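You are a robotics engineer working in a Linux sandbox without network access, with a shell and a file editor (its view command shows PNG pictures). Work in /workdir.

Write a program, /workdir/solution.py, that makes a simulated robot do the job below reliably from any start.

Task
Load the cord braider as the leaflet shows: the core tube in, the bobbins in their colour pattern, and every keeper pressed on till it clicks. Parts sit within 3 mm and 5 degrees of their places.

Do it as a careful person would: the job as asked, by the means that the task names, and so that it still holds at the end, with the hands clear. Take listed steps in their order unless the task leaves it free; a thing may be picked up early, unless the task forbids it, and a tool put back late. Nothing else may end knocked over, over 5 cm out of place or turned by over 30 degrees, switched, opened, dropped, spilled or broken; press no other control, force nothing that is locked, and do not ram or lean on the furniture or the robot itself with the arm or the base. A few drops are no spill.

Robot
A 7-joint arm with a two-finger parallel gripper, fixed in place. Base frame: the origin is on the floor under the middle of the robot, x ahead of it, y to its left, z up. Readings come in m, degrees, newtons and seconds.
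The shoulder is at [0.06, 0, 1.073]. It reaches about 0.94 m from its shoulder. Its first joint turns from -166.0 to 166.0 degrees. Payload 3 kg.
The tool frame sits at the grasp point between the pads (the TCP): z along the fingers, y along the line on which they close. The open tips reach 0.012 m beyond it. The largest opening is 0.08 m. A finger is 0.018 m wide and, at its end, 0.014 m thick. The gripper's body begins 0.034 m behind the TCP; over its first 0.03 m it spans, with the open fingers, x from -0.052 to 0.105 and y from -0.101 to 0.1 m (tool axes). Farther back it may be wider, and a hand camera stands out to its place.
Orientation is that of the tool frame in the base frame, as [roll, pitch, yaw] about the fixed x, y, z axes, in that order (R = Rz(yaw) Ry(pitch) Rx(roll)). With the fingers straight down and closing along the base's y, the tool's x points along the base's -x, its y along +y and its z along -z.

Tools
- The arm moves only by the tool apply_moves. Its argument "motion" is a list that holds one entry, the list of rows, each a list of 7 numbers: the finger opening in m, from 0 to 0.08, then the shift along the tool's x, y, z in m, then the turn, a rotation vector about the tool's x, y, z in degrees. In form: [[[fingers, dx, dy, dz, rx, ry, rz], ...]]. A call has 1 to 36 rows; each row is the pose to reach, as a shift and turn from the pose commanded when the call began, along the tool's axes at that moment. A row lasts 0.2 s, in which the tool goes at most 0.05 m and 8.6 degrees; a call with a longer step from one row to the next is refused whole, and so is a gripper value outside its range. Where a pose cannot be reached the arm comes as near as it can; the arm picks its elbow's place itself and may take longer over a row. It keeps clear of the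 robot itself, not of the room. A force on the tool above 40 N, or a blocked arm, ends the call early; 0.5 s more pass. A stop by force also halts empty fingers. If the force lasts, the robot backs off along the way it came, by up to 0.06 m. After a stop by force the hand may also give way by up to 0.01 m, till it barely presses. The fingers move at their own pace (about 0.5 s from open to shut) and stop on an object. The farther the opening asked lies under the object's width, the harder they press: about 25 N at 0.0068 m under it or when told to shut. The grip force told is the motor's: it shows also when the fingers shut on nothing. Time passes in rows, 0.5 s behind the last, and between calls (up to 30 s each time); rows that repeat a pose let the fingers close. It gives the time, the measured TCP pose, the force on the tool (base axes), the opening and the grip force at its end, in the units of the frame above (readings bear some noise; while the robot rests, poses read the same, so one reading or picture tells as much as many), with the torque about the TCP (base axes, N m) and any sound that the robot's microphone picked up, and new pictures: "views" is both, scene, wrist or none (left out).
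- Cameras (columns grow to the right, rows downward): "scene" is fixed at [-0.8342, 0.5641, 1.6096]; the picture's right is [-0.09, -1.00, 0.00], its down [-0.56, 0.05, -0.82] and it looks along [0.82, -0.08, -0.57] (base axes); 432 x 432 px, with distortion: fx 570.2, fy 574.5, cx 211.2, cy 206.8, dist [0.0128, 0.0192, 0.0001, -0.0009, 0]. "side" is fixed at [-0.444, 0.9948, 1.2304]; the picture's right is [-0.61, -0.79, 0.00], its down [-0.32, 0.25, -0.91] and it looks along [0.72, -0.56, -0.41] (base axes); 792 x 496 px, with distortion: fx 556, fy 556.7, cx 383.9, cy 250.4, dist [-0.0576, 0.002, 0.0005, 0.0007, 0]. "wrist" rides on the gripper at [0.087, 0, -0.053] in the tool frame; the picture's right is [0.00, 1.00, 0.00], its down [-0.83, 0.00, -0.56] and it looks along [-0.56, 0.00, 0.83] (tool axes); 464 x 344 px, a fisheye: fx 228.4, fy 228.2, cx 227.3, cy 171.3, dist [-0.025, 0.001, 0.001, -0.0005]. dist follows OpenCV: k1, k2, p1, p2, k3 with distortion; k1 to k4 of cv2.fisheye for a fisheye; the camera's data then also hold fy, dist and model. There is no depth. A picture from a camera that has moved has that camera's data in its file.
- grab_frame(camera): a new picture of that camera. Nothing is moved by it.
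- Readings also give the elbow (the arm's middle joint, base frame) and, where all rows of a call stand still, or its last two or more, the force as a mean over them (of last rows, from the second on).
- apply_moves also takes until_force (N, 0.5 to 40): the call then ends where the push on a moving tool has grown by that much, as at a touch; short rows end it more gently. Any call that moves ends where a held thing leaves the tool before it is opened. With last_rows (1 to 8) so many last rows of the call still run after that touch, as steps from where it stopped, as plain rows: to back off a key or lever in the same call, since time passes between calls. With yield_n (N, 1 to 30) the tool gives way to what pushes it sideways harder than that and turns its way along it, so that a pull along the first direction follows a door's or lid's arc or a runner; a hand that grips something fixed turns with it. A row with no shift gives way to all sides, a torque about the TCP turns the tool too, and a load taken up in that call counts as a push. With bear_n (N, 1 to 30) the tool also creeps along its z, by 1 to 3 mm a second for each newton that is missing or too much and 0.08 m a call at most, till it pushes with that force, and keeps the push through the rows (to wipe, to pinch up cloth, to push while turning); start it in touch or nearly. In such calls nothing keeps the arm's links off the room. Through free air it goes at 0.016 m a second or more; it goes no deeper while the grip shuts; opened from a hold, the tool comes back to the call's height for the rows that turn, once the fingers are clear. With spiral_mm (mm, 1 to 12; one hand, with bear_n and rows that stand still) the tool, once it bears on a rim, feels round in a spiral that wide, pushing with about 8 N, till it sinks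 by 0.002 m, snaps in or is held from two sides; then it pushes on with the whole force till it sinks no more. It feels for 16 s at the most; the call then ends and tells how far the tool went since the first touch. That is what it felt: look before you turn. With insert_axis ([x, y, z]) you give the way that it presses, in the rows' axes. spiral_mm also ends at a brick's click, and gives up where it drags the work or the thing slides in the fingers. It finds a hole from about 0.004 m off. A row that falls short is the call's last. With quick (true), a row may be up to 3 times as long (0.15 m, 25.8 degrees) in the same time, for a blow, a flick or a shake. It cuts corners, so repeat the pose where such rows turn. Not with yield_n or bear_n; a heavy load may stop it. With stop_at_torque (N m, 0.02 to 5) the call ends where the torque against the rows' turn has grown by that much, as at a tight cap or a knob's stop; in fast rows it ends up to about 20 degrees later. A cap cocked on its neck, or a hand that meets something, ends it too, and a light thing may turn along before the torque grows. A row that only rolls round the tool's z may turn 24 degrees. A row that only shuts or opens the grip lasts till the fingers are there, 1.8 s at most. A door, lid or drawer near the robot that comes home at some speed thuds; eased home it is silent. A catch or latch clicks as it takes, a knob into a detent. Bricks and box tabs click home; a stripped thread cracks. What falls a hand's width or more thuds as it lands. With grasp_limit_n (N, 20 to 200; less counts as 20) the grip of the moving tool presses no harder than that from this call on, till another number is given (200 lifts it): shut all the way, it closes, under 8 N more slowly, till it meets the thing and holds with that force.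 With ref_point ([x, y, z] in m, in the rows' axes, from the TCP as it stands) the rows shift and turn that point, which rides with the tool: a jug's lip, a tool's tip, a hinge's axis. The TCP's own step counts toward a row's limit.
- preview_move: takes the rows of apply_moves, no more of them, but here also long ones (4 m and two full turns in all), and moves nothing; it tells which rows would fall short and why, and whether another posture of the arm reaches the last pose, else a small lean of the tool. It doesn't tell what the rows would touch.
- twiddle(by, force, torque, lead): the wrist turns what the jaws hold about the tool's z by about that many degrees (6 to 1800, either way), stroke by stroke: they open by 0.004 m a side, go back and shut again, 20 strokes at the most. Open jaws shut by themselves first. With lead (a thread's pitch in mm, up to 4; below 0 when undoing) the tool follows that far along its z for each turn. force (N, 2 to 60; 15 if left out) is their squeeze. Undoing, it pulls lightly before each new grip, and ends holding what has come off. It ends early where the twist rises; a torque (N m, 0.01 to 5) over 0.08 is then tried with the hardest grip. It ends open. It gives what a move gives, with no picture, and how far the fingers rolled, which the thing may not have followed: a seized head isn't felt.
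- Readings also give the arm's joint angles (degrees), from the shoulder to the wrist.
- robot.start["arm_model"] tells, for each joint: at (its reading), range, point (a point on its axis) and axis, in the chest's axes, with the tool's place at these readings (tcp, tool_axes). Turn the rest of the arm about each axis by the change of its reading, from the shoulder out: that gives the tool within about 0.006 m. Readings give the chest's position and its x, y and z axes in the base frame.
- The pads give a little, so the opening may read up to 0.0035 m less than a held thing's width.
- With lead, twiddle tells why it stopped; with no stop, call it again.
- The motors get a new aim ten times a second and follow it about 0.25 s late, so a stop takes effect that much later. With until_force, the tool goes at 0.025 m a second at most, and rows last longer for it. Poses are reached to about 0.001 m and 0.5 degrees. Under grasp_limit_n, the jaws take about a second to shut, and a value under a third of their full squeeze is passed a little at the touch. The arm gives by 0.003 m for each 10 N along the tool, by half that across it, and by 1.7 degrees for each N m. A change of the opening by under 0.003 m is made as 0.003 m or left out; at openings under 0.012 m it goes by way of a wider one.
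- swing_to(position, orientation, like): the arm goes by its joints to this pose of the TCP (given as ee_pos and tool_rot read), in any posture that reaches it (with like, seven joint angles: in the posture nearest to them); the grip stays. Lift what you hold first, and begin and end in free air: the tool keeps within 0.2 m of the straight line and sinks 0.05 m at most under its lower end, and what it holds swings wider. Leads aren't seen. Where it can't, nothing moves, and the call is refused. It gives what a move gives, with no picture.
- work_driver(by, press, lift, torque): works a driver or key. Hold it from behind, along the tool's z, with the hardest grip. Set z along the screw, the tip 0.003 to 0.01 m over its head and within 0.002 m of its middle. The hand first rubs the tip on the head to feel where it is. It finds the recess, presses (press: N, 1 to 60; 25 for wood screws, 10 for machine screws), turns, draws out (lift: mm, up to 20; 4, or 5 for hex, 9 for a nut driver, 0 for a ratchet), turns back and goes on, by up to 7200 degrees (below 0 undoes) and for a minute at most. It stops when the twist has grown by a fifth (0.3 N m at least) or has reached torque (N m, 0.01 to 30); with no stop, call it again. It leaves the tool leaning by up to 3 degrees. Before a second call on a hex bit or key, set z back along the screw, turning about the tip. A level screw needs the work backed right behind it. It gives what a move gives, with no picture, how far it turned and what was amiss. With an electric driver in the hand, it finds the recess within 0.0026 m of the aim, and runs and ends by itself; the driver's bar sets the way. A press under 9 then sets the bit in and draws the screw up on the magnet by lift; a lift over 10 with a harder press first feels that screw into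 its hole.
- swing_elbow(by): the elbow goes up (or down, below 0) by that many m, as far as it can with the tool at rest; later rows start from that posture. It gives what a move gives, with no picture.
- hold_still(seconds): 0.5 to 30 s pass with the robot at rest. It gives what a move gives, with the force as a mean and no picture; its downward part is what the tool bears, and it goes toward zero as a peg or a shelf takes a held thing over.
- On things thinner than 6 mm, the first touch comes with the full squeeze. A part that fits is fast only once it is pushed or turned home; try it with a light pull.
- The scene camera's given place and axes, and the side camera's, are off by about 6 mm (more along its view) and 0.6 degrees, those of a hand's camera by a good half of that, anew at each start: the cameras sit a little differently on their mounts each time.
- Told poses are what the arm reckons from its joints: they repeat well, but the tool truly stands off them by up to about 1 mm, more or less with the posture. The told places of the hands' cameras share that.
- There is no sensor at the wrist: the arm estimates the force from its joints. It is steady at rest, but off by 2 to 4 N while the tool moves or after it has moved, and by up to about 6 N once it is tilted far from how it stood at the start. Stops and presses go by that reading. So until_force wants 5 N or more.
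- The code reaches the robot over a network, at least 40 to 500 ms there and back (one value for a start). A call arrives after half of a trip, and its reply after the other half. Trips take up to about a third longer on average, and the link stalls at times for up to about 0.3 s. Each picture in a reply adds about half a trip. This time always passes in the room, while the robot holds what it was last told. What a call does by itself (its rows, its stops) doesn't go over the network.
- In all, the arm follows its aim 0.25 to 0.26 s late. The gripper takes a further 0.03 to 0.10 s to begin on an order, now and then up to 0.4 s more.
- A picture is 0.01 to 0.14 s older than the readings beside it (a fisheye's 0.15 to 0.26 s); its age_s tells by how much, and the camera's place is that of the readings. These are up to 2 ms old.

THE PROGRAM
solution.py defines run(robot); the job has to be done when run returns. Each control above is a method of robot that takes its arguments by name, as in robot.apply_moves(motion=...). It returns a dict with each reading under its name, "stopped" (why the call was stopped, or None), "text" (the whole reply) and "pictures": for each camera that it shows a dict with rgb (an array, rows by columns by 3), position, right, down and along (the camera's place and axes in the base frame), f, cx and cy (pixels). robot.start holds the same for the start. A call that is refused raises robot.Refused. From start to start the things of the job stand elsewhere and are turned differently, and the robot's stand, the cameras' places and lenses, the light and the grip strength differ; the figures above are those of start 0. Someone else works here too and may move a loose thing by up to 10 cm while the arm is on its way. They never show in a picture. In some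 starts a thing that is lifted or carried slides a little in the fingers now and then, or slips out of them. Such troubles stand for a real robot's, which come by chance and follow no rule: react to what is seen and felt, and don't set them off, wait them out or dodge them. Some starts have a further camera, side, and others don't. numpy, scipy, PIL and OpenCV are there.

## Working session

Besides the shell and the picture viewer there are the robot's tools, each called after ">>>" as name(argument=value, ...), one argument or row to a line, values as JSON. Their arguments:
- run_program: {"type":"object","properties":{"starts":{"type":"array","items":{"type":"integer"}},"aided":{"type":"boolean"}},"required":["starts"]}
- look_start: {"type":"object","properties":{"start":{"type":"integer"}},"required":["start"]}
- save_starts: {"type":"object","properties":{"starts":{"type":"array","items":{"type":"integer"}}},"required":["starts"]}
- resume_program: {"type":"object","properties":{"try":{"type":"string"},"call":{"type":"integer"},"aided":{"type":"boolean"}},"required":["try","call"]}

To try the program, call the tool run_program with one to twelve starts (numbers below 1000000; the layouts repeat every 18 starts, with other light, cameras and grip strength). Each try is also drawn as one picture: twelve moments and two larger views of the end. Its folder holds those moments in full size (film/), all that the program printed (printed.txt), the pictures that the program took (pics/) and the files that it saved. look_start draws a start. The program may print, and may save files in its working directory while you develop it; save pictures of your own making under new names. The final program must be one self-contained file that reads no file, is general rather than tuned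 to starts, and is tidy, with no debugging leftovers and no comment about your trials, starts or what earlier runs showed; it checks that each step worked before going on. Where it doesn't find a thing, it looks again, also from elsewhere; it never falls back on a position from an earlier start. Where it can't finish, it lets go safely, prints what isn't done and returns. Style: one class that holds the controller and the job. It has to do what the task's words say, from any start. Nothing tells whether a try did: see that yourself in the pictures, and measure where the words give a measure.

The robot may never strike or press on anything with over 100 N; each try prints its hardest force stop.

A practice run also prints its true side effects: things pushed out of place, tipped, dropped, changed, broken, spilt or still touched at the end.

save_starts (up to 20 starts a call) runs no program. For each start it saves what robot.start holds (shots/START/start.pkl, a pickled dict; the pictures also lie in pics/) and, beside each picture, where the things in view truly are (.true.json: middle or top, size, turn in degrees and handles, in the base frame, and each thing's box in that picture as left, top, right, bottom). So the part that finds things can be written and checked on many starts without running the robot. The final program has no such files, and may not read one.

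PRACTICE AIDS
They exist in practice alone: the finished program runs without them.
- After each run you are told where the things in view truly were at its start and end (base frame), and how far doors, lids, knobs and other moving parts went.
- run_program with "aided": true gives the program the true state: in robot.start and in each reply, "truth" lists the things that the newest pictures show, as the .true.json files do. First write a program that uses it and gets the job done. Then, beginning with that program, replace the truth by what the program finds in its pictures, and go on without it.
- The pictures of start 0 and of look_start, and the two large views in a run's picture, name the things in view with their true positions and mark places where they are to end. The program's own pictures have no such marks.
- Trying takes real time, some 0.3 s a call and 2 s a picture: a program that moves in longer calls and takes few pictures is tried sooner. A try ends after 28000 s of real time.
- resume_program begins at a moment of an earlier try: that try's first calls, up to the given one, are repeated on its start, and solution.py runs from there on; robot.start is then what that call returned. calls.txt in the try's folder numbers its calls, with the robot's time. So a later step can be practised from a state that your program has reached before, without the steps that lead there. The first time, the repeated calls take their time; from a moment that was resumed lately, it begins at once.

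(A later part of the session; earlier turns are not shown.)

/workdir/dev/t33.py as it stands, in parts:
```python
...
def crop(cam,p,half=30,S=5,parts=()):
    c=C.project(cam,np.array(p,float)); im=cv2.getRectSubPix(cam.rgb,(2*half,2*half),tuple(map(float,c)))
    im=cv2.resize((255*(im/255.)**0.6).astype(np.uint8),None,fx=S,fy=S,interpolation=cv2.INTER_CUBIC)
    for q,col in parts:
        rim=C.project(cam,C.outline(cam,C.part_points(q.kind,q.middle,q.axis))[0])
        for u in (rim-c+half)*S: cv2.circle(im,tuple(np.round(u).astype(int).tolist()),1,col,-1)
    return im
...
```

>>> run_program(
  starts=[107,108,109,110,111,112,113,114,115,116,117,118],
  aided=false,
)

```text
start 107: the program ran to its end; ended at 679 s after 459 calls; force stops 0; side effects: none; picture: runs/033_start107/film.png
truly, at the start (base frame, m): red bobbin middle [0.631, 0.591, 0.766], turned -24.0 degrees; gold bobbin middle [0.365, 0.623, 0.766], turned -18.0 degrees; red bobbin middle [0.521, 0.477, 0.766], turned 164.0 degrees; white bobbin middle [0.687, 0.366, 0.766], turned -167.0 degrees; red bobbin middle [0.506, 0.408, 0.766], turned -4.0 degrees; red bobbin middle [0.526, 0.654, 0.766], turned -47.0 degrees; gold bobbin middle [0.585, 0.388, 0.766], turned 129.0 degrees; red bobbin middle [0.401, 0.384, 0.766], turned 130.0 degrees; brass core tube middle [0.587, -0.115, 0.775], turned -90.0 degrees; bobbin keeper middle [0.493, -0.056, 0.748], turned 107.0 degrees; bobbin keeper middle [0.763, -0.034, 0.748], turned 84.0 degrees; bobbin keeper middle [0.675, 0.137, 0.748], turned -61.0 degrees; bobbin keeper middle [0.504, -0.119, 0.748], turned 94.0 degrees; bobbin keeper middle [0.392, 0.077, 0.748], turned -127.0 degrees; bobbin keeper middle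 [0.424, 0.026, 0.748], turned -83.0 degrees; bobbin keeper middle [0.548, -0.034, 0.748], turned 100.0 degrees
truly, at the end (base frame, m): red bobbin middle [0.497, 0.112, 0.822], turned -40.0 degrees; gold bobbin middle [0.452, 0.176, 0.822], turned -58.0 degrees; red bobbin middle [0.453, 0.264, 0.822], turned 153.0 degrees; white bobbin middle [0.542, 0.176, 0.822], turned -179.0 degrees; red bobbin middle [0.604, 0.22, 0.822], turned -28.0 degrees; red bobbin middle [0.39, 0.221, 0.822], turned -64.0 degrees; gold bobbin middle [0.497, 0.328, 0.822], turned 124.0 degrees; red bobbin middle [0.541, 0.264, 0.822], turned 111.0 degrees; brass core tube middle [0.497, 0.22, 0.793], turned -16.0 degrees; bobbin keeper middle [0.39, 0.22, 0.858], turned 144.0 degrees; bobbin keeper middle [0.497, 0.113, 0.858], turned 101.0 degrees; bobbin keeper middle [0.542, 0.265, 0.858], turned -44.0 degrees; bobbin keeper middle [0.452, 0.175, 0.858], turned 133.0 degrees; bobbin keeper middle [0.604, 0.22, 0.858], turned -118.0 degrees; bobbin keeper middle [0.497, 0.327, 0.858], turned -50.0 degrees; bobbin keeper middle [0.452, 0.265, 0.858], turned 139.0 degrees
The braider is loaded.

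start 108: the program ran to its end; ended at 785 s after 472 calls; force stops 0; side effects: none; picture: runs/033_start108/film.png
truly, at the start (base frame, m): red bobbin middle [0.028, 0.603, 0.766], turned 7.0 degrees; gold bobbin middle [-0.023, 0.679, 0.766], turned -35.0 degrees; red bobbin middle [0.138, 0.558, 0.766], turned 116.0 degrees; white bobbin middle [0.27, 0.773, 0.766], turned 148.0 degrees; red bobbin middle [0.299, 0.84, 0.766], turned -144.0 degrees; red bobbin middle [0.142, 0.406, 0.766], turned -125.0 degrees; gold bobbin middle [0.064, 0.837, 0.766], turned -92.0 degrees; red bobbin middle [0.08, 0.745, 0.766], turned -165.0 degrees; brass core tube middle [0.602, 0.299, 0.775], turned -45.0 degrees; bobbin keeper middle [0.505, 0.497, 0.748], turned -147.0 degrees; bobbin keeper middle [0.508, 0.189, 0.748], turned -46.0 degrees; bobbin keeper middle [0.692, 0.301, 0.748], turned 161.0 degrees; bobbin keeper middle [0.607, 0.183, 0.748], turned -7.0 degrees; bobbin keeper middle [0.655, 0.211, 0.748], turned 30.0 degrees; bobbin keeper middle [0.41, 0.276, 0.748], turned 50.0 degrees; bobbin keeper middle [0.459, 0.363, 0.748], turned -97.0 degrees
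truly, at the end (base frame, m): red bobbin middle [0.239, 0.472, 0.822], turned -17.0 degrees; gold bobbin middle [0.226, 0.548, 0.822], turned -60.0 degrees; red bobbin middle [0.377, 0.547, 0.822], turned 92.0 degrees; white bobbin middle [0.364, 0.472, 0.822], turned 129.0 degrees; red bobbin middle [0.377, 0.395, 0.822], turned -93.0 degrees; red bobbin middle [0.302, 0.534, 0.822], turned -142.0 degrees; gold bobbin middle [0.301, 0.408, 0.822], turned -38.0 degrees; red bobbin middle [0.226, 0.396, 0.822], turned -166.0 degrees; brass core tube middle [0.302, 0.471, 0.793], turned -1.0 degrees; bobbin keeper middle [0.226, 0.547, 0.858], turned -124.0 degrees; bobbin keeper middle [0.226, 0.396, 0.858], turned -2.0 degrees; bobbin keeper middle [0.377, 0.396, 0.858], turned -173.0 degrees; bobbin keeper middle [0.302, 0.409, 0.858], turned 34.0 degrees; bobbin keeper middle [0.365, 0.472, 0.858], turned 68.0 degrees; bobbin keeper middle [0.239, 0.472, 0.858], turned 81.0 degrees; bobbin keeper middle [0.302, 0.535, 0.858], turned -76.0 degrees
The braider is loaded.

start 109: the program ran to its end; ended at 815 s after 532 calls; force stops 0; side effects: none; picture: runs/033_start109/film.png
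truly, at the start (base frame, m): red bobbin middle [0.155, 0.682, 0.766], turned -30.0 degrees; gold bobbin middle [0.107, 0.6, 0.766], turned -12.0 degrees; red bobbin middle [-0.011, 0.775, 0.766], turned -25.0 degrees; white bobbin middle [0.05, 0.712, 0.766], turned -33.0 degrees; red bobbin middle [0.361, 0.74, 0.766], turned 154.0 degrees; red bobbin middle [0.198, 0.757, 0.766], turned -173.0 degrees; gold bobbin middle [0.252, 0.828, 0.766], turned -57.0 degrees; red bobbin middle [-0.094, 0.76, 0.766], turned -103.0 degrees; brass core tube middle [0.602, 0.369, 0.775], turned -45.0 degrees; bobbin keeper middle [0.531, 0.476, 0.748], turned -136.0 degrees; bobbin keeper middle [0.469, 0.566, 0.748], turned 19.0 degrees; bobbin keeper middle [0.389, 0.317, 0.748], turned 146.0 degrees; bobbin keeper middle [0.543, 0.3, 0.748], turned 138.0 degrees; bobbin keeper middle [0.626, 0.537, 0.748], turned -177.0 degrees; bobbin keeper middle [0.328, 0.296, 0.748], turned 170.0 degrees; bobbin keeper middle [0.625, 0.47, 0.748], turned 78.0 degrees
truly, at the end (base frame, m): red bobbin middle [0.378, 0.618, 0.822], turned -48.0 degrees; gold bobbin middle [0.227, 0.618, 0.822], turned -24.0 degrees; red bobbin middle [0.378, 0.467, 0.822], turned -12.0 degrees; white bobbin middle [0.365, 0.543, 0.822], turned -62.0 degrees; red bobbin middle [0.225, 0.467, 0.822], turned 159.0 degrees; red bobbin middle [0.301, 0.605, 0.822], turned -174.0 degrees; gold bobbin middle [0.301, 0.479, 0.822], turned -26.0 degrees; red bobbin middle [0.239, 0.542, 0.822], turned -151.0 degrees; brass core tube middle [0.302, 0.542, 0.793], turned 27.0 degrees; bobbin keeper middle [0.302, 0.605, 0.858], turned -113.0 degrees; bobbin keeper middle [0.377, 0.618, 0.858], turned 26.0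 degrees; bobbin keeper middle [0.226, 0.618, 0.858], turned 176.0 degrees; bobbin keeper middle [0.365, 0.542, 0.858], turned 165.0 degrees; bobbin keeper middle [0.302, 0.479, 0.858], turned -125.0 degrees; bobbin keeper middle [0.239, 0.542, 0.858], turned -166.0 degrees; bobbin keeper middle [0.377, 0.467, 0.858], turned 93.0 degrees
A red bobbin has slipped out of the fingers.
A red bobbin has slipped out of the fingers.
A red bobbin has slipped out of the fingers.
The braider is loaded.

start 110: the program ran to its end; ended at 675 s after 446 calls; force stops 0; side effects: none; picture: runs/033_start110/film.png
truly, at the start (base frame, m): red bobbin middle [0.329, 0.7, 0.766], turned 105.0 degrees; gold bobbin middle [0.162, 0.788, 0.766], turned -120.0 degrees; red bobbin middle [0.036, 0.815, 0.766], turned -136.0 degrees; white bobbin middle [0.083, 0.48, 0.766], turned 98.0 degrees; red bobbin middle [0.022, 0.544, 0.766], turned 28.0 degrees; red bobbin middle [0.11, 0.609, 0.766], turned -35.0 degrees; gold bobbin middle [0.244, 0.746, 0.766], turned -147.0 degrees; red bobbin middle [-0.059, 0.799, 0.766], turned -16.0 degrees; brass core tube middle [0.567, 0.334, 0.775], turned -45.0 degrees; bobbin keeper middle [0.394, 0.363, 0.748], turned -64.0 degrees; bobbin keeper middle [0.704, 0.388, 0.748], turned -58.0 degrees; bobbin keeper middle [0.366, 0.182, 0.748], turned 38.0 degrees; bobbin keeper middle [0.525, 0.238, 0.748], turned -148.0 degrees; bobbin keeper middle [0.562, 0.443, 0.748], turned 95.0 degrees; bobbin keeper middle [0.532, 0.506, 0.748], turned -43.0 degrees; bobbin keeper middle [0.434, 0.193, 0.748], turned -116.0 degrees
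truly, at the end (base frame, m): red bobbin middle [0.266, 0.57, 0.822], turned 91.0 degrees; gold bobbin middle [0.267, 0.445, 0.822], turned -138.0 degrees; red bobbin middle [0.342, 0.431, 0.822], turned -166.0 degrees; white bobbin middle [0.329, 0.508, 0.822], turned 78.0 degrees; red bobbin middle [0.203, 0.507, 0.822], turned 8.0 degrees; red bobbin middle [0.342, 0.583, 0.822], turned -52.0 degrees; gold bobbin middle [0.191, 0.582, 0.822], turned -147.0 degrees; red bobbin middle [0.19, 0.431, 0.822], turned -22.0 degrees; brass core tube middle [0.266, 0.507, 0.793], turned -5.0 degrees; bobbin keeper middle [0.266, 0.57, 0.858], turned -43.0 degrees; bobbin keeper middle [0.329, 0.507, 0.858], turned -27.0 degrees; bobbin keeper middle [0.191, 0.431, 0.858], turned 79.0 degrees; bobbin keeper middle [0.342, 0.431, 0.858], turned -110.0 degrees; bobbin keeper middle [0.203, 0.507, 0.858], turned 128.0 degrees; bobbin keeper middle [0.191, 0.583, 0.858], turned -5.0 degrees; bobbin keeper middle [0.266, 0.444, 0.858], turned -78.0 degrees
The braider is loaded.

start 111: the program ran to its end; ended at 717 s after 460 calls; force stops 0; side effects: none; picture: runs/033_start111/film.png
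truly, at the start (base frame, m): red bobbin middle [0.611, 0.605, 0.766], turned -94.0 degrees; gold bobbin middle [0.832, 0.258, 0.766], turned -138.0 degrees; red bobbin middle [0.552, 0.331, 0.766], turned 137.0 degrees; white bobbin middle [0.593, 0.512, 0.766], turned 126.0 degrees; red bobbin middle [0.719, 0.406, 0.766], turned -135.0 degrees; red bobbin middle [0.675, 0.494, 0.766], turned -141.0 degrees; gold bobbin middle [0.502, 0.072, 0.766], turned -5.0 degrees; red bobbin middle [0.75, 0.307, 0.766], turned -123.0 degrees; brass core tube middle [0.737, -0.165, 0.775], turned -90.0 degrees; bobbin keeper middle [0.745, -0.113, 0.748], turned 85.0 degrees; bobbin keeper middle [0.637, -0.256, 0.748], turned 137.0 degrees; bobbin keeper middle [0.553, -0.082, 0.748], turned -93.0 degrees; bobbin keeper middle [0.844, 0.027, 0.748], turned 38.0 degrees; bobbin keeper middle [0.83, -0.039, 0.748], turned -69.0 degrees; bobbin keeper middle [0.632, -0.095, 0.748], turned 76.0 degrees; bobbin keeper middle [0.611, 0.0, 0.748], turned -23.0 degrees
truly, at the end (base frame, m): red bobbin middle [0.646, 0.063, 0.822], turned -122.0 degrees; gold bobbin middle [0.602, 0.126, 0.822], turned -145.0 degrees; red bobbin middle [0.691, 0.214, 0.822], turned 123.0 degrees; white bobbin middle [0.692, 0.126, 0.822], turned 94.0 degrees; red bobbin middle [0.602, 0.214, 0.822], turned -145.0 degrees; red bobbin middle [0.539, 0.17, 0.822], turned -141.0 degrees; gold bobbin middle [0.647, 0.278, 0.822], turned 10.0 degrees; red bobbin middle [0.754, 0.169, 0.822], turned -132.0 degrees; brass core tube middle [0.647, 0.17, 0.793], turned -14.0 degrees; bobbin keeper middle [0.602, 0.125, 0.858], turned 110.0 degrees; bobbin keeper middle [0.647, 0.063, 0.858], turned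 168.0 degrees; bobbin keeper middle [0.602, 0.215, 0.858], turned -61.0 degrees; bobbin keeper middle [0.692, 0.215, 0.858], turned 56.0 degrees; bobbin keeper middle [0.54, 0.17, 0.858], turned -50.0 degrees; bobbin keeper middle [0.647, 0.277, 0.858], turned 114.0 degrees; bobbin keeper middle [0.692, 0.125, 0.858], turned -17.0 degrees
The braider is loaded.

start 112: the program ran to its end; ended at 809 s after 484 calls; force stops 0; side effects: none; picture: runs/033_start112/film.png
truly, at the start (base frame, m): red bobbin middle [0.272, 0.565, 0.766], turned 92.0 degrees; gold bobbin middle [0.38, 0.632, 0.766], turned 117.0 degrees; red bobbin middle [0.248, 0.33, 0.766], turned 101.0 degrees; white bobbin middle [0.315, 0.499, 0.766], turned 33.0 degrees; red bobbin middle [0.426, 0.591, 0.766], turned 109.0 degrees; red bobbin middle [0.215, 0.431, 0.766], turned -95.0 degrees; gold bobbin middle [0.284, 0.407, 0.766], turned 76.0 degrees; red bobbin middle [0.142, 0.648, 0.766], turned 141.0 degrees; brass core tube middle [0.744, 0.157, 0.775], turned -45.0 degrees; bobbin keeper middle [0.666, 0.154, 0.748], turned -88.0 degrees; bobbin keeper middle [0.564, 0.174, 0.748], turned 39.0 degrees; bobbin keeper middle [0.837, 0.243, 0.748], turned -2.0 degrees; bobbin keeper middle [0.578, 0.122, 0.748], turned 115.0 degrees; bobbin keeper middle [0.714, 0.21, 0.748], turned -44.0 degrees; bobbin keeper middle [0.321, 0.231, 0.748], turned 85.0 degrees; bobbin keeper middle [0.661, 0.299, 0.748], turned 161.0 degrees
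truly, at the end (base frame, m): red bobbin middle [0.367, 0.255, 0.822], turned 47.0 degrees; gold bobbin middle [0.443, 0.267, 0.822], turned 89.0 degrees; red bobbin middle [0.519, 0.405, 0.822], turned 83.0 degrees; white bobbin middle [0.506, 0.33, 0.822], turned 7.0 degrees; red bobbin middle [0.38, 0.33, 0.822], turned 97.0 degrees; red bobbin middle [0.443, 0.394, 0.822], turned -118.0 degrees; gold bobbin middle [0.368, 0.406, 0.822], turned 69.0 degrees; red bobbin middle [0.519, 0.254, 0.822], turned 64.0 degrees; brass core tube middle [0.444, 0.33, 0.793], turned -40.0 degrees; bobbin keeper middle [0.38, 0.33, 0.858], turned -50.0 degrees; bobbin keeper middle [0.519, 0.406, 0.858], turned 62.0 degrees; bobbin keeper middle [0.506, 0.33, 0.858], turned 3.0 degrees; bobbin keeper middle [0.443, 0.267, 0.858], turned 53.0 degrees; bobbin keeper middle [0.368, 0.406, 0.858], turned 154.0 degrees; bobbin keeper middle [0.368, 0.255, 0.858], turned -23.0 degrees; bobbin keeper middle [0.519, 0.255, 0.858], turned 73.0 degrees
The braider is loaded.

start 113: the program ran to its end; ended at 677 s after 447 calls; force stops 0; side effects: none; picture: runs/033_start113/film.png
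truly, at the start (base frame, m): red bobbin middle [0.334, 0.652, 0.766], turned 63.0 degrees; gold bobbin middle [0.156, 0.654, 0.766], turned -23.0 degrees; red bobbin middle [-0.011, 0.615, 0.766], turned 19.0 degrees; white bobbin middle [0.163, 0.82, 0.766], turned 3.0 degrees; red bobbin middle [0.284, 0.683, 0.766], turned -49.0 degrees; red bobbin middle [0.13, 0.559, 0.766], turned -8.0 degrees; gold bobbin middle [0.259, 0.306, 0.766], turned -77.0 degrees; red bobbin middle [-0.083, 0.726, 0.766], turned 43.0 degrees; brass core tube middle [0.602, 0.299, 0.775], turned -45.0 degrees; bobbin keeper middle [0.467, 0.389, 0.748], turned -159.0 degrees; bobbin keeper middle [0.359, 0.278, 0.748], turned -143.0 degrees; bobbin keeper middle [0.533, 0.391, 0.748], turned -103.0 degrees; bobbin keeper middle [0.517, 0.224, 0.748], turned 39.0 degrees; bobbin keeper middle [0.294, 0.263, 0.748], turned -54.0 degrees; bobbin keeper middle [0.465, 0.28, 0.748], turned 26.0 degrees; bobbin keeper middle [0.779, 0.39, 0.748], turned 45.0 degrees
truly, at the end (base frame, m): red bobbin middle [0.378, 0.548, 0.822], turned 55.0 degrees; gold bobbin middle [0.302, 0.409, 0.822], turned -46.0 degrees; red bobbin middle [0.226, 0.396, 0.822], turned 5.0 degrees; white bobbin middle [0.364, 0.472, 0.822], turned -48.0 degrees; red bobbin middle [0.239, 0.472, 0.822], turned -50.0 degrees; red bobbin middle [0.302, 0.535, 0.822], turned -15.0 degrees; gold bobbin middle [0.226, 0.547, 0.822], turned -60.0 degrees; red bobbin middle [0.377, 0.396, 0.822], turned 2.0 degrees; brass core tube middle [0.302, 0.472, 0.793], turned -1.0 degrees; bobbin keeper middle [0.377, 0.547, 0.858], turned -147.0 degrees; bobbin keeper middle [0.226, 0.547, 0.858], turned -112.0 degrees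; bobbin keeper middle [0.226, 0.396, 0.858], turned -75.0 degrees; bobbin keeper middle [0.377, 0.396, 0.858], turned 63.0 degrees; bobbin keeper middle [0.239, 0.472, 0.858], turned -33.0 degrees; bobbin keeper middle [0.302, 0.409, 0.858], turned 51.0 degrees; bobbin keeper middle [0.365, 0.472, 0.858], turned 82.0 degrees
The braider is loaded.

start 114: the program ran to its end; ended at 774 s after 484 calls; force stops 0; side effects: none; picture: runs/033_start114/film.png
truly, at the start (base frame, m): red bobbin middle [0.567, 0.556, 0.766], turned 148.0 degrees; gold bobbin middle [0.66, 0.45, 0.766], turned 12.0 degrees; red bobbin middle [0.699, 0.389, 0.766], turned -84.0 degrees; white bobbin middle [0.776, 0.338, 0.766], turned 63.0 degrees; red bobbin middle [0.566, 0.375, 0.766], turned -8.0 degrees; red bobbin middle [0.422, 0.21, 0.766], turned -109.0 degrees; gold bobbin middle [0.493, 0.285, 0.766], turned -49.0 degrees; red bobbin middle [0.726, 0.274, 0.766], turned -67.0 degrees; brass core tube middle [0.687, -0.215, 0.775], turned -90.0 degrees; bobbin keeper middle [0.444, -0.191, 0.748], turned -70.0 degrees; bobbin keeper middle [0.485, -0.04, 0.748], turned 139.0 degrees; bobbin keeper middle [0.719, -0.253, 0.748], turned 61.0 degrees; bobbin keeper middle [0.68, -0.159, 0.748], turned -151.0 degrees; bobbin keeper middle [0.484, 0.027, 0.748], turned -96.0 degrees; bobbin keeper middle [0.733, -0.03, 0.748], turned 118.0 degrees; bobbin keeper middle [0.662, -0.075, 0.748], turned 108.0 degrees
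truly, at the end (base frame, m): red bobbin middle [0.596, 0.012, 0.822], turned -170.0 degrees; gold bobbin middle [0.552, 0.076, 0.822], turned -15.0 degrees; red bobbin middle [0.49, 0.12, 0.822], turned -72.0 degrees; white bobbin middle [0.641, 0.076, 0.822], turned 47.0 degrees; red bobbin middle [0.553, 0.164, 0.822], turned -26.0 degrees; red bobbin middle [0.704, 0.121, 0.822], turned -126.0 degrees; gold bobbin middle [0.598, 0.227, 0.822], turned -61.0 degrees; red bobbin middle [0.641, 0.165, 0.822], turned -53.0 degrees; brass core tube middle [0.597, 0.121, 0.793], turned -44.0 degrees; bobbin keeper middle [0.552, 0.075, 0.858], turned -33.0 degrees; bobbin keeper middle [0.642, 0.165, 0.858], turned 148.0 degrees; bobbin keeper middle [0.597, 0.013, 0.858], turned 83.0 degrees; bobbin keeper middle [0.49, 0.12, 0.858], turned -123.0 degrees; bobbin keeper middle [0.642, 0.075, 0.858], turned -93.0 degrees; bobbin keeper middle [0.597, 0.227, 0.858], turned 136.0 degrees; bobbin keeper middle [0.552, 0.165, 0.858], turned 134.0 degrees
A red bobbin has slipped out of the fingers.
A red bobbin has slipped out of the fingers.
The braider is loaded.

start 115: the program ran to its end; ended at 705 s after 448 calls; force stops 0; side effects: none; picture: runs/033_start115/film.png
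truly, at the start (base frame, m): red bobbin middle [0.573, 0.039, 0.766], turned 153.0 degrees; gold bobbin middle [0.575, 0.17, 0.766], turned -44.0 degrees; red bobbin middle [0.684, -0.177, 0.766], turned 118.0 degrees; white bobbin middle [0.68, 0.039, 0.766], turned 179.0 degrees; red bobbin middle [0.686, -0.087, 0.766], turned 65.0 degrees; red bobbin middle [0.459, 0.022, 0.766], turned 35.0 degrees; gold bobbin middle [0.498, -0.055, 0.766], turned -134.0 degrees; red bobbin middle [0.351, -0.059, 0.766], turned -157.0 degrees; brass core tube middle [0.228, -0.532, 0.775], turned -135.0 degrees; bobbin keeper middle [0.405, -0.432, 0.748], turned 53.0 degrees; bobbin keeper middle [0.338, -0.426, 0.748], turned -60.0 degrees; bobbin keeper middle [0.184, -0.372, 0.748], turned -97.0 degrees; bobbin keeper middle [0.362, -0.482, 0.748], turned -108.0 degrees; bobbin keeper middle [0.056, -0.391, 0.748], turned 127.0 degrees; bobbin keeper middle [0.239, -0.455, 0.748], turned -144.0 degrees; bobbin keeper middle [0.603, -0.114, 0.748], turned 166.0 degrees
truly, at the end (base frame, m): red bobbin middle [0.325, -0.156, 0.822], turned 145.0 degrees; gold bobbin middle [0.337, -0.231, 0.822], turned -106.0 degrees; red bobbin middle [0.464, -0.232, 0.822], turned 132.0 degrees; white bobbin middle [0.401, -0.294, 0.822], turned 135.0 degrees; red bobbin middle [0.401, -0.168, 0.822], turned 44.0 degrees; red bobbin middle [0.477, -0.308, 0.822], turned -5.0 degrees; gold bobbin middle [0.476, -0.156, 0.822], turned -147.0 degrees; red bobbin middle [0.325, -0.307, 0.822], turned 160.0 degrees; brass core tube middle [0.401, -0.231, 0.793], turned -136.0 degrees; bobbin keeper middle [0.477, -0.307, 0.858], turned 69.0 degrees; bobbin keeper middle [0.464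, -0.231, 0.858], turned -32.0 degrees; bobbin keeper middle [0.338, -0.231, 0.858], turned -66.0 degrees; bobbin keeper middle [0.325, -0.156, 0.858], turned -80.0 degrees; bobbin keeper middle [0.401, -0.294, 0.858], turned 176.0 degrees; bobbin keeper middle [0.325, -0.307, 0.858], turned -121.0 degrees; bobbin keeper middle [0.401, -0.168, 0.858], turned 152.0 degrees
The braider is loaded.

start 116: the program ran to its end; ended at 818 s after 448 calls; force stops 0; side effects: none; picture: runs/033_start116/film.png
truly, at the start (base frame, m): red bobbin middle [0.637, 0.384, 0.766], turned 57.0 degrees; gold bobbin middle [0.504, 0.212, 0.766], turned 33.0 degrees; red bobbin middle [0.471, 0.339, 0.766], turned -179.0 degrees; white bobbin middle [0.801, 0.313, 0.766], turned 31.0 degrees; red bobbin middle [0.554, 0.309, 0.766], turned 135.0 degrees; red bobbin middle [0.784, 0.138, 0.766], turned -62.0 degrees; gold bobbin middle [0.657, 0.479, 0.766], turned -158.0 degrees; red bobbin middle [0.623, 0.262, 0.766], turned -143.0 degrees; brass core tube middle [0.687, -0.265, 0.775], turned -90.0 degrees; bobbin keeper middle [0.506, -0.064, 0.748], turned -63.0 degrees; bobbin keeper middle [0.537, -0.297, 0.748], turned 148.0 degrees; bobbin keeper middle [0.559, -0.125, 0.748], turned -67.0 degrees; bobbin keeper middle [0.595, -0.246, 0.748], turned 150.0 degrees; bobbin keeper middle [0.803, 0.014, 0.748], turned -13.0 degrees; bobbin keeper middle [0.47, -0.318, 0.748], turned 141.0 degrees; bobbin keeper middle [0.497, -0.131, 0.748], turned -135.0 degrees
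truly, at the end (base frame, m): red bobbin middle [0.596, -0.038, 0.822], turned 39.0 degrees; gold bobbin middle [0.597, 0.177, 0.822], turned 26.0 degrees; red bobbin middle [0.49, 0.07, 0.822], turned 151.0 degrees; white bobbin middle [0.641, 0.025, 0.822], turned 11.0 degrees; red bobbin middle [0.553, 0.114, 0.822], turned 110.0 degrees; red bobbin middle [0.641, 0.114, 0.822], turned -61.0 degrees; gold bobbin middle [0.552, 0.025, 0.822], turned 164.0 degrees; red bobbin middle [0.704, 0.07, 0.822], turned -160.0 degrees; brass core tube middle [0.597, 0.07, 0.793], turned -40.0 degrees; bobbin keeper middle [0.704, 0.07, 0.858], turned -59.0 degrees; bobbin keeper middle [0.597, -0.037, 0.858], turned 175.0 degrees; bobbin keeper middle [0.642, 0.115, 0.858], turned -44.0 degrees; bobbin keeper middle [0.552, 0.025, 0.858], turned 177.0 degrees; bobbin keeper middle [0.597, 0.177, 0.858], turned 4.0 degrees; bobbin keeper middle [0.642, 0.025, 0.858], turned -178.0 degrees; bobbin keeper middle [0.552, 0.115, 0.858], turned -106.0 degrees
The braider is loaded.

start 117: the program ran to its end; ended at 800 s after 463 calls; force stops 0; side effects: none; picture: runs/033_start117/film.png
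truly, at the start (base frame, m): red bobbin middle [0.234, 0.756, 0.766], turned -122.0 degrees; gold bobbin middle [0.327, 0.763, 0.766], turned 68.0 degrees; red bobbin middle [0.065, 0.702, 0.766], turned 156.0 degrees; white bobbin middle [0.203, 0.616, 0.766], turned -36.0 degrees; red bobbin middle [0.145, 0.691, 0.766], turned -161.0 degrees; red bobbin middle [0.453, 0.59, 0.766], turned -139.0 degrees; gold bobbin middle [0.238, 0.413, 0.766], turned 152.0 degrees; red bobbin middle [0.357, 0.614, 0.766], turned 126.0 degrees; brass core tube middle [0.709, 0.263, 0.775], turned -45.0 degrees; bobbin keeper middle [0.639, 0.371, 0.748], turned 76.0 degrees; bobbin keeper middle [0.311, 0.304, 0.748], turned -139.0 degrees; bobbin keeper middle [0.782, 0.131, 0.748], turned 154.0 degrees; bobbin keeper middle [0.549, 0.132, 0.748], turned -111.0 degrees; bobbin keeper middle [0.572, 0.222, 0.748], turned -83.0 degrees; bobbin keeper middle [0.546, 0.297, 0.748], turned 98.0 degrees; bobbin keeper middle [0.692, 0.091, 0.748], turned 88.0 degrees
truly, at the end (base frame, m): red bobbin middle [0.408, 0.499, 0.822], turned -148.0 degrees; gold bobbin middle [0.409, 0.374, 0.822], turned 34.0 degrees; red bobbin middle [0.333, 0.36, 0.822], turned 121.0 degrees; white bobbin middle [0.471, 0.436, 0.822], turned -66.0 degrees; red bobbin middle [0.345, 0.436, 0.822], turned 168.0 degrees; red bobbin middle [0.484, 0.361, 0.822], turned 179.0 degrees; gold bobbin middle [0.333, 0.512, 0.822], turned 147.0 degrees; red bobbin middle [0.484, 0.512, 0.822], turned 112.0 degrees; brass core tube middle [0.407, 0.436, 0.793], turned -56.0 degrees; bobbin keeper middle [0.332, 0.512, 0.858], turned 106.0 degrees; bobbin keeper middle [0.408, 0.373, 0.858], turned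 -158.0 degrees; bobbin keeper middle [0.471, 0.436, 0.858], turned -169.0 degrees; bobbin keeper middle [0.332, 0.361, 0.858], turned -69.0 degrees; bobbin keeper middle [0.345, 0.436, 0.858], turned -51.0 degrees; bobbin keeper middle [0.408, 0.499, 0.858], turned 119.0 degrees; bobbin keeper middle [0.484, 0.361, 0.858], turned 119.0 degrees
The braider is loaded.

start 118: the program ran to its end; ended at 824 s after 470 calls; force stops 0; side effects: none; picture: runs/033_start118/film.png
truly, at the start (base frame, m): red bobbin middle [0.013, 0.713, 0.766], turned 15.0 degrees; gold bobbin middle [0.359, 0.73, 0.766], turned 23.0 degrees; red bobbin middle [0.221, 0.664, 0.766], turned -133.0 degrees; white bobbin middle [0.21, 0.814, 0.766], turned -153.0 degrees; red bobbin middle [0.122, 0.574, 0.766], turned -119.0 degrees; red bobbin middle [0.153, 0.504, 0.766], turned 102.0 degrees; gold bobbin middle [0.09, 0.783, 0.766], turned -144.0 degrees; red bobbin middle [0.204, 0.571, 0.766], turned -48.0 degrees; brass core tube middle [0.673, 0.299, 0.775], turned -45.0 degrees; bobbin keeper middle [0.467, 0.31, 0.748], turned -116.0 degrees; bobbin keeper middle [0.382, 0.306, 0.748], turned 112.0 degrees; bobbin keeper middle [0.774, 0.387, 0.748], turned -125.0 degrees; bobbin keeper middle [0.325, 0.295, 0.748], turned -93.0 degrees; bobbin keeper middle [0.577, 0.489, 0.748], turned 16.0 degrees; bobbin keeper middle [0.507, 0.328, 0.748], turned -130.0 degrees; bobbin keeper middle [0.333, 0.681, 0.748], turned 84.0 degrees
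truly, at the end (base frame, m): red bobbin middle [0.449, 0.396, 0.822], turned -11.0 degrees; gold bobbin middle [0.296, 0.548, 0.822], turned 38.0 degrees; red bobbin middle [0.31, 0.471, 0.822], turned -148.0 degrees; white bobbin middle [0.435, 0.472, 0.822], turned 153.0 degrees; red bobbin middle [0.296, 0.396, 0.822], turned -120.0 degrees; red bobbin middle [0.372, 0.534, 0.822], turned 107.0 degrees; gold bobbin middle [0.373, 0.408, 0.822], turned -179.0 degrees; red bobbin middle [0.448, 0.547, 0.822], turned -45.0 degrees; brass core tube middle [0.372, 0.472, 0.793], turned -55.0 degrees; bobbin keeper middle [0.297, 0.396, 0.858], turned -94.0 degrees; bobbin keeper middle [0.448, 0.547, 0.858], turned 120.0 degrees; bobbin keeper middle [0.435, 0.472, 0.858], turned -92.0 degrees; bobbin keeper middle [0.372, 0.535, 0.858], turned -82.0 degrees; bobbin keeper middle [0.372, 0.409, 0.858], turned 21.0 degrees; bobbin keeper middle [0.309, 0.472, 0.858], turned -100.0 degrees; bobbin keeper middle [0.448, 0.396, 0.858], turned 62.0 degrees
A gold bobbin has slipped out of the fingers.
The braider is loaded.
```

```bash
cd /workdir && python3 - <<'E'
from PIL import Image, ImageDraw
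import glob
runs=sorted(glob.glob('runs/033_start*'),key=lambda s:int(s.split('start')[1]))
W,H=540,400
sheet=Image.new('RGB',(W*3,H*4))
for i,r in enumerate(runs):
    c=Image.open(r+'/film.png').convert('RGB').crop((690,600,1230,1000))
    ImageDraw.Draw(c).text((5,385),r.split('start')[1],fill=(255,255,255))
    sheet.paste(c,((i%3)*W,(i//3)*H))
sheet.save('dev/end033.png')
sheet=Image.new('RGB',(1280,1800))
for i,s in enumerate((109,114,118)):
    sheet.paste(Image.open(f'runs/033_start{s}/film.png').convert('RGB').crop((0,0,1280,600)),(0,600*i))
sheet.save('dev/slips033.png')
E
for r in runs/033_start*; do cmp $r/solution.py solution.py; done; md5sum solution.py
```

```text
5b7cab508da3f177e26bd6824a5d30bd  solution.py
```

View /workdir/dev/end033.png

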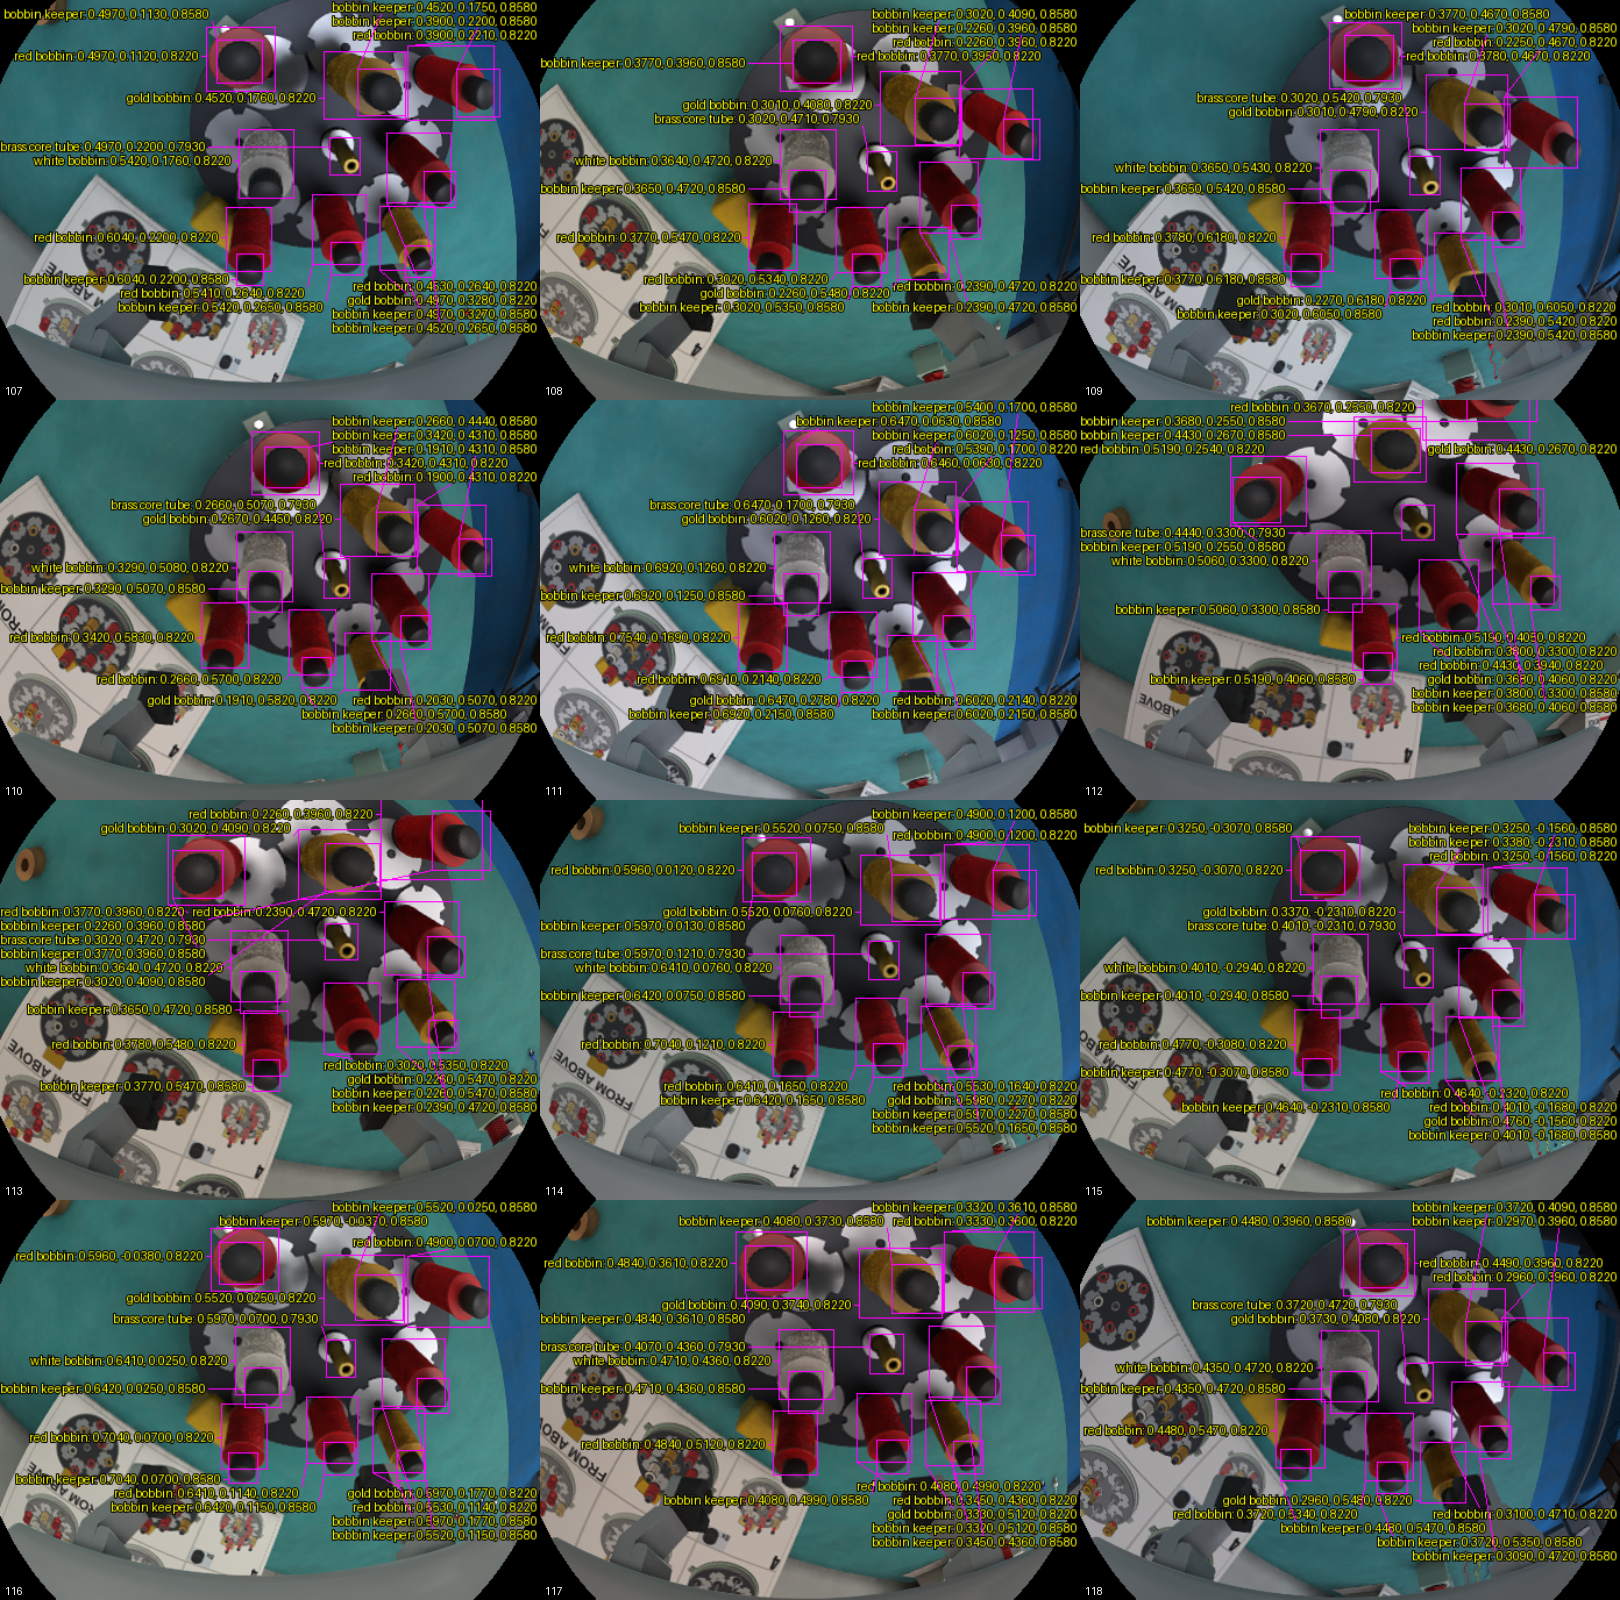

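View /workdir/dev/slips033.png

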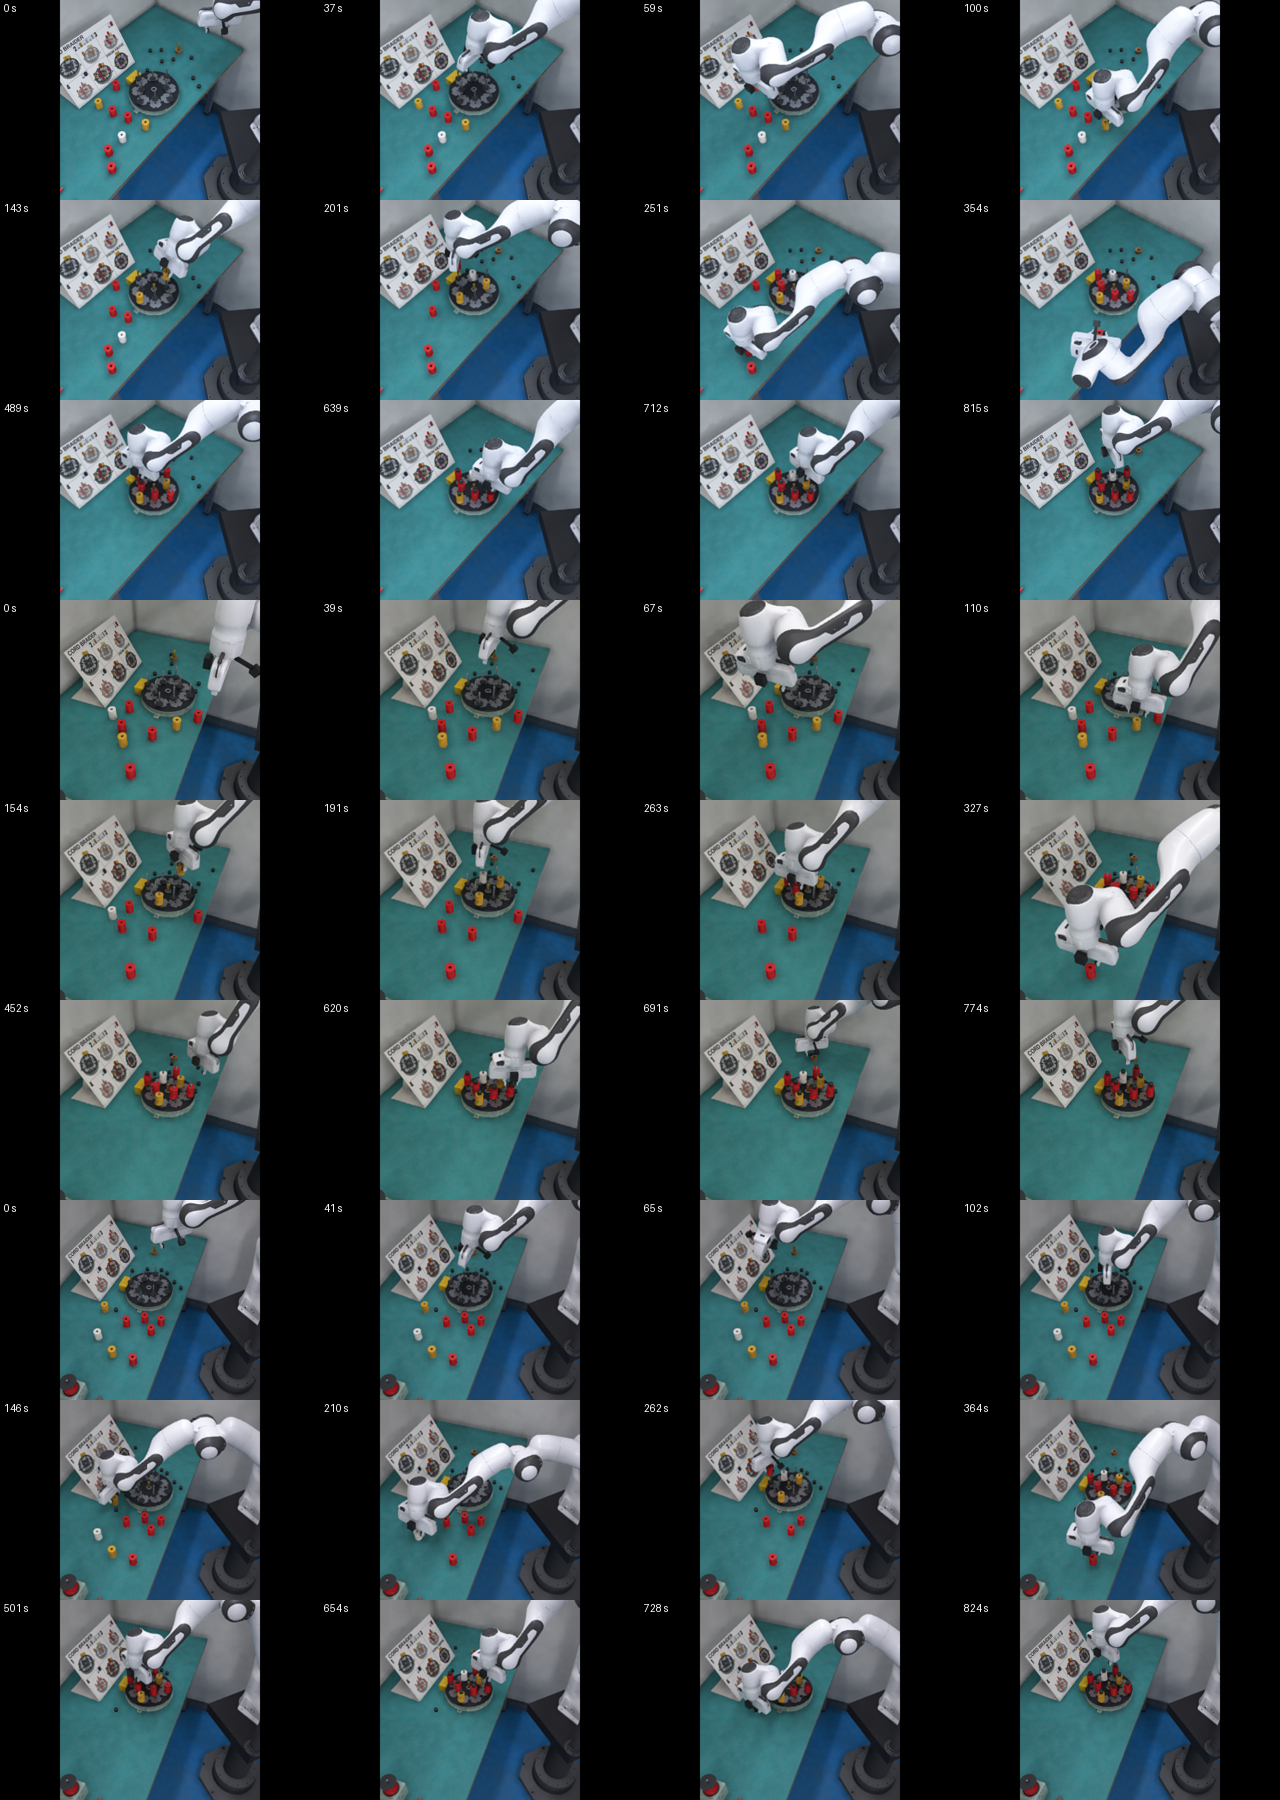

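```bash
cd /workdir && python3 - <<'E'
from PIL import Image
import glob
f=sorted(glob.glob('runs/033_start118/film/*.png'))[-1]
im=Image.open(f).convert('RGB'); print(f, im.size)
w,h=im.size
im.crop((int(.3*w),int(.2*h),int(.68*w),int(.6*h))).resize((820,864),Image.LANCZOS).save('dev/end118.png')
E
```

```text
runs/033_start118/film/11_824s.png (640, 400)
```

View /workdir/dev/end118.png

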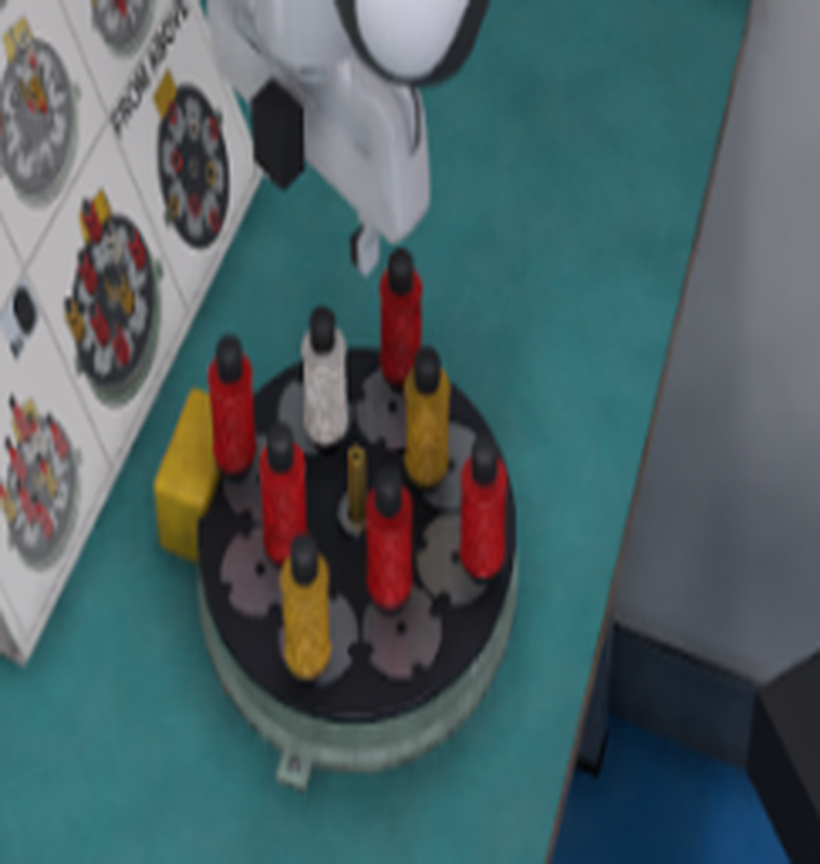

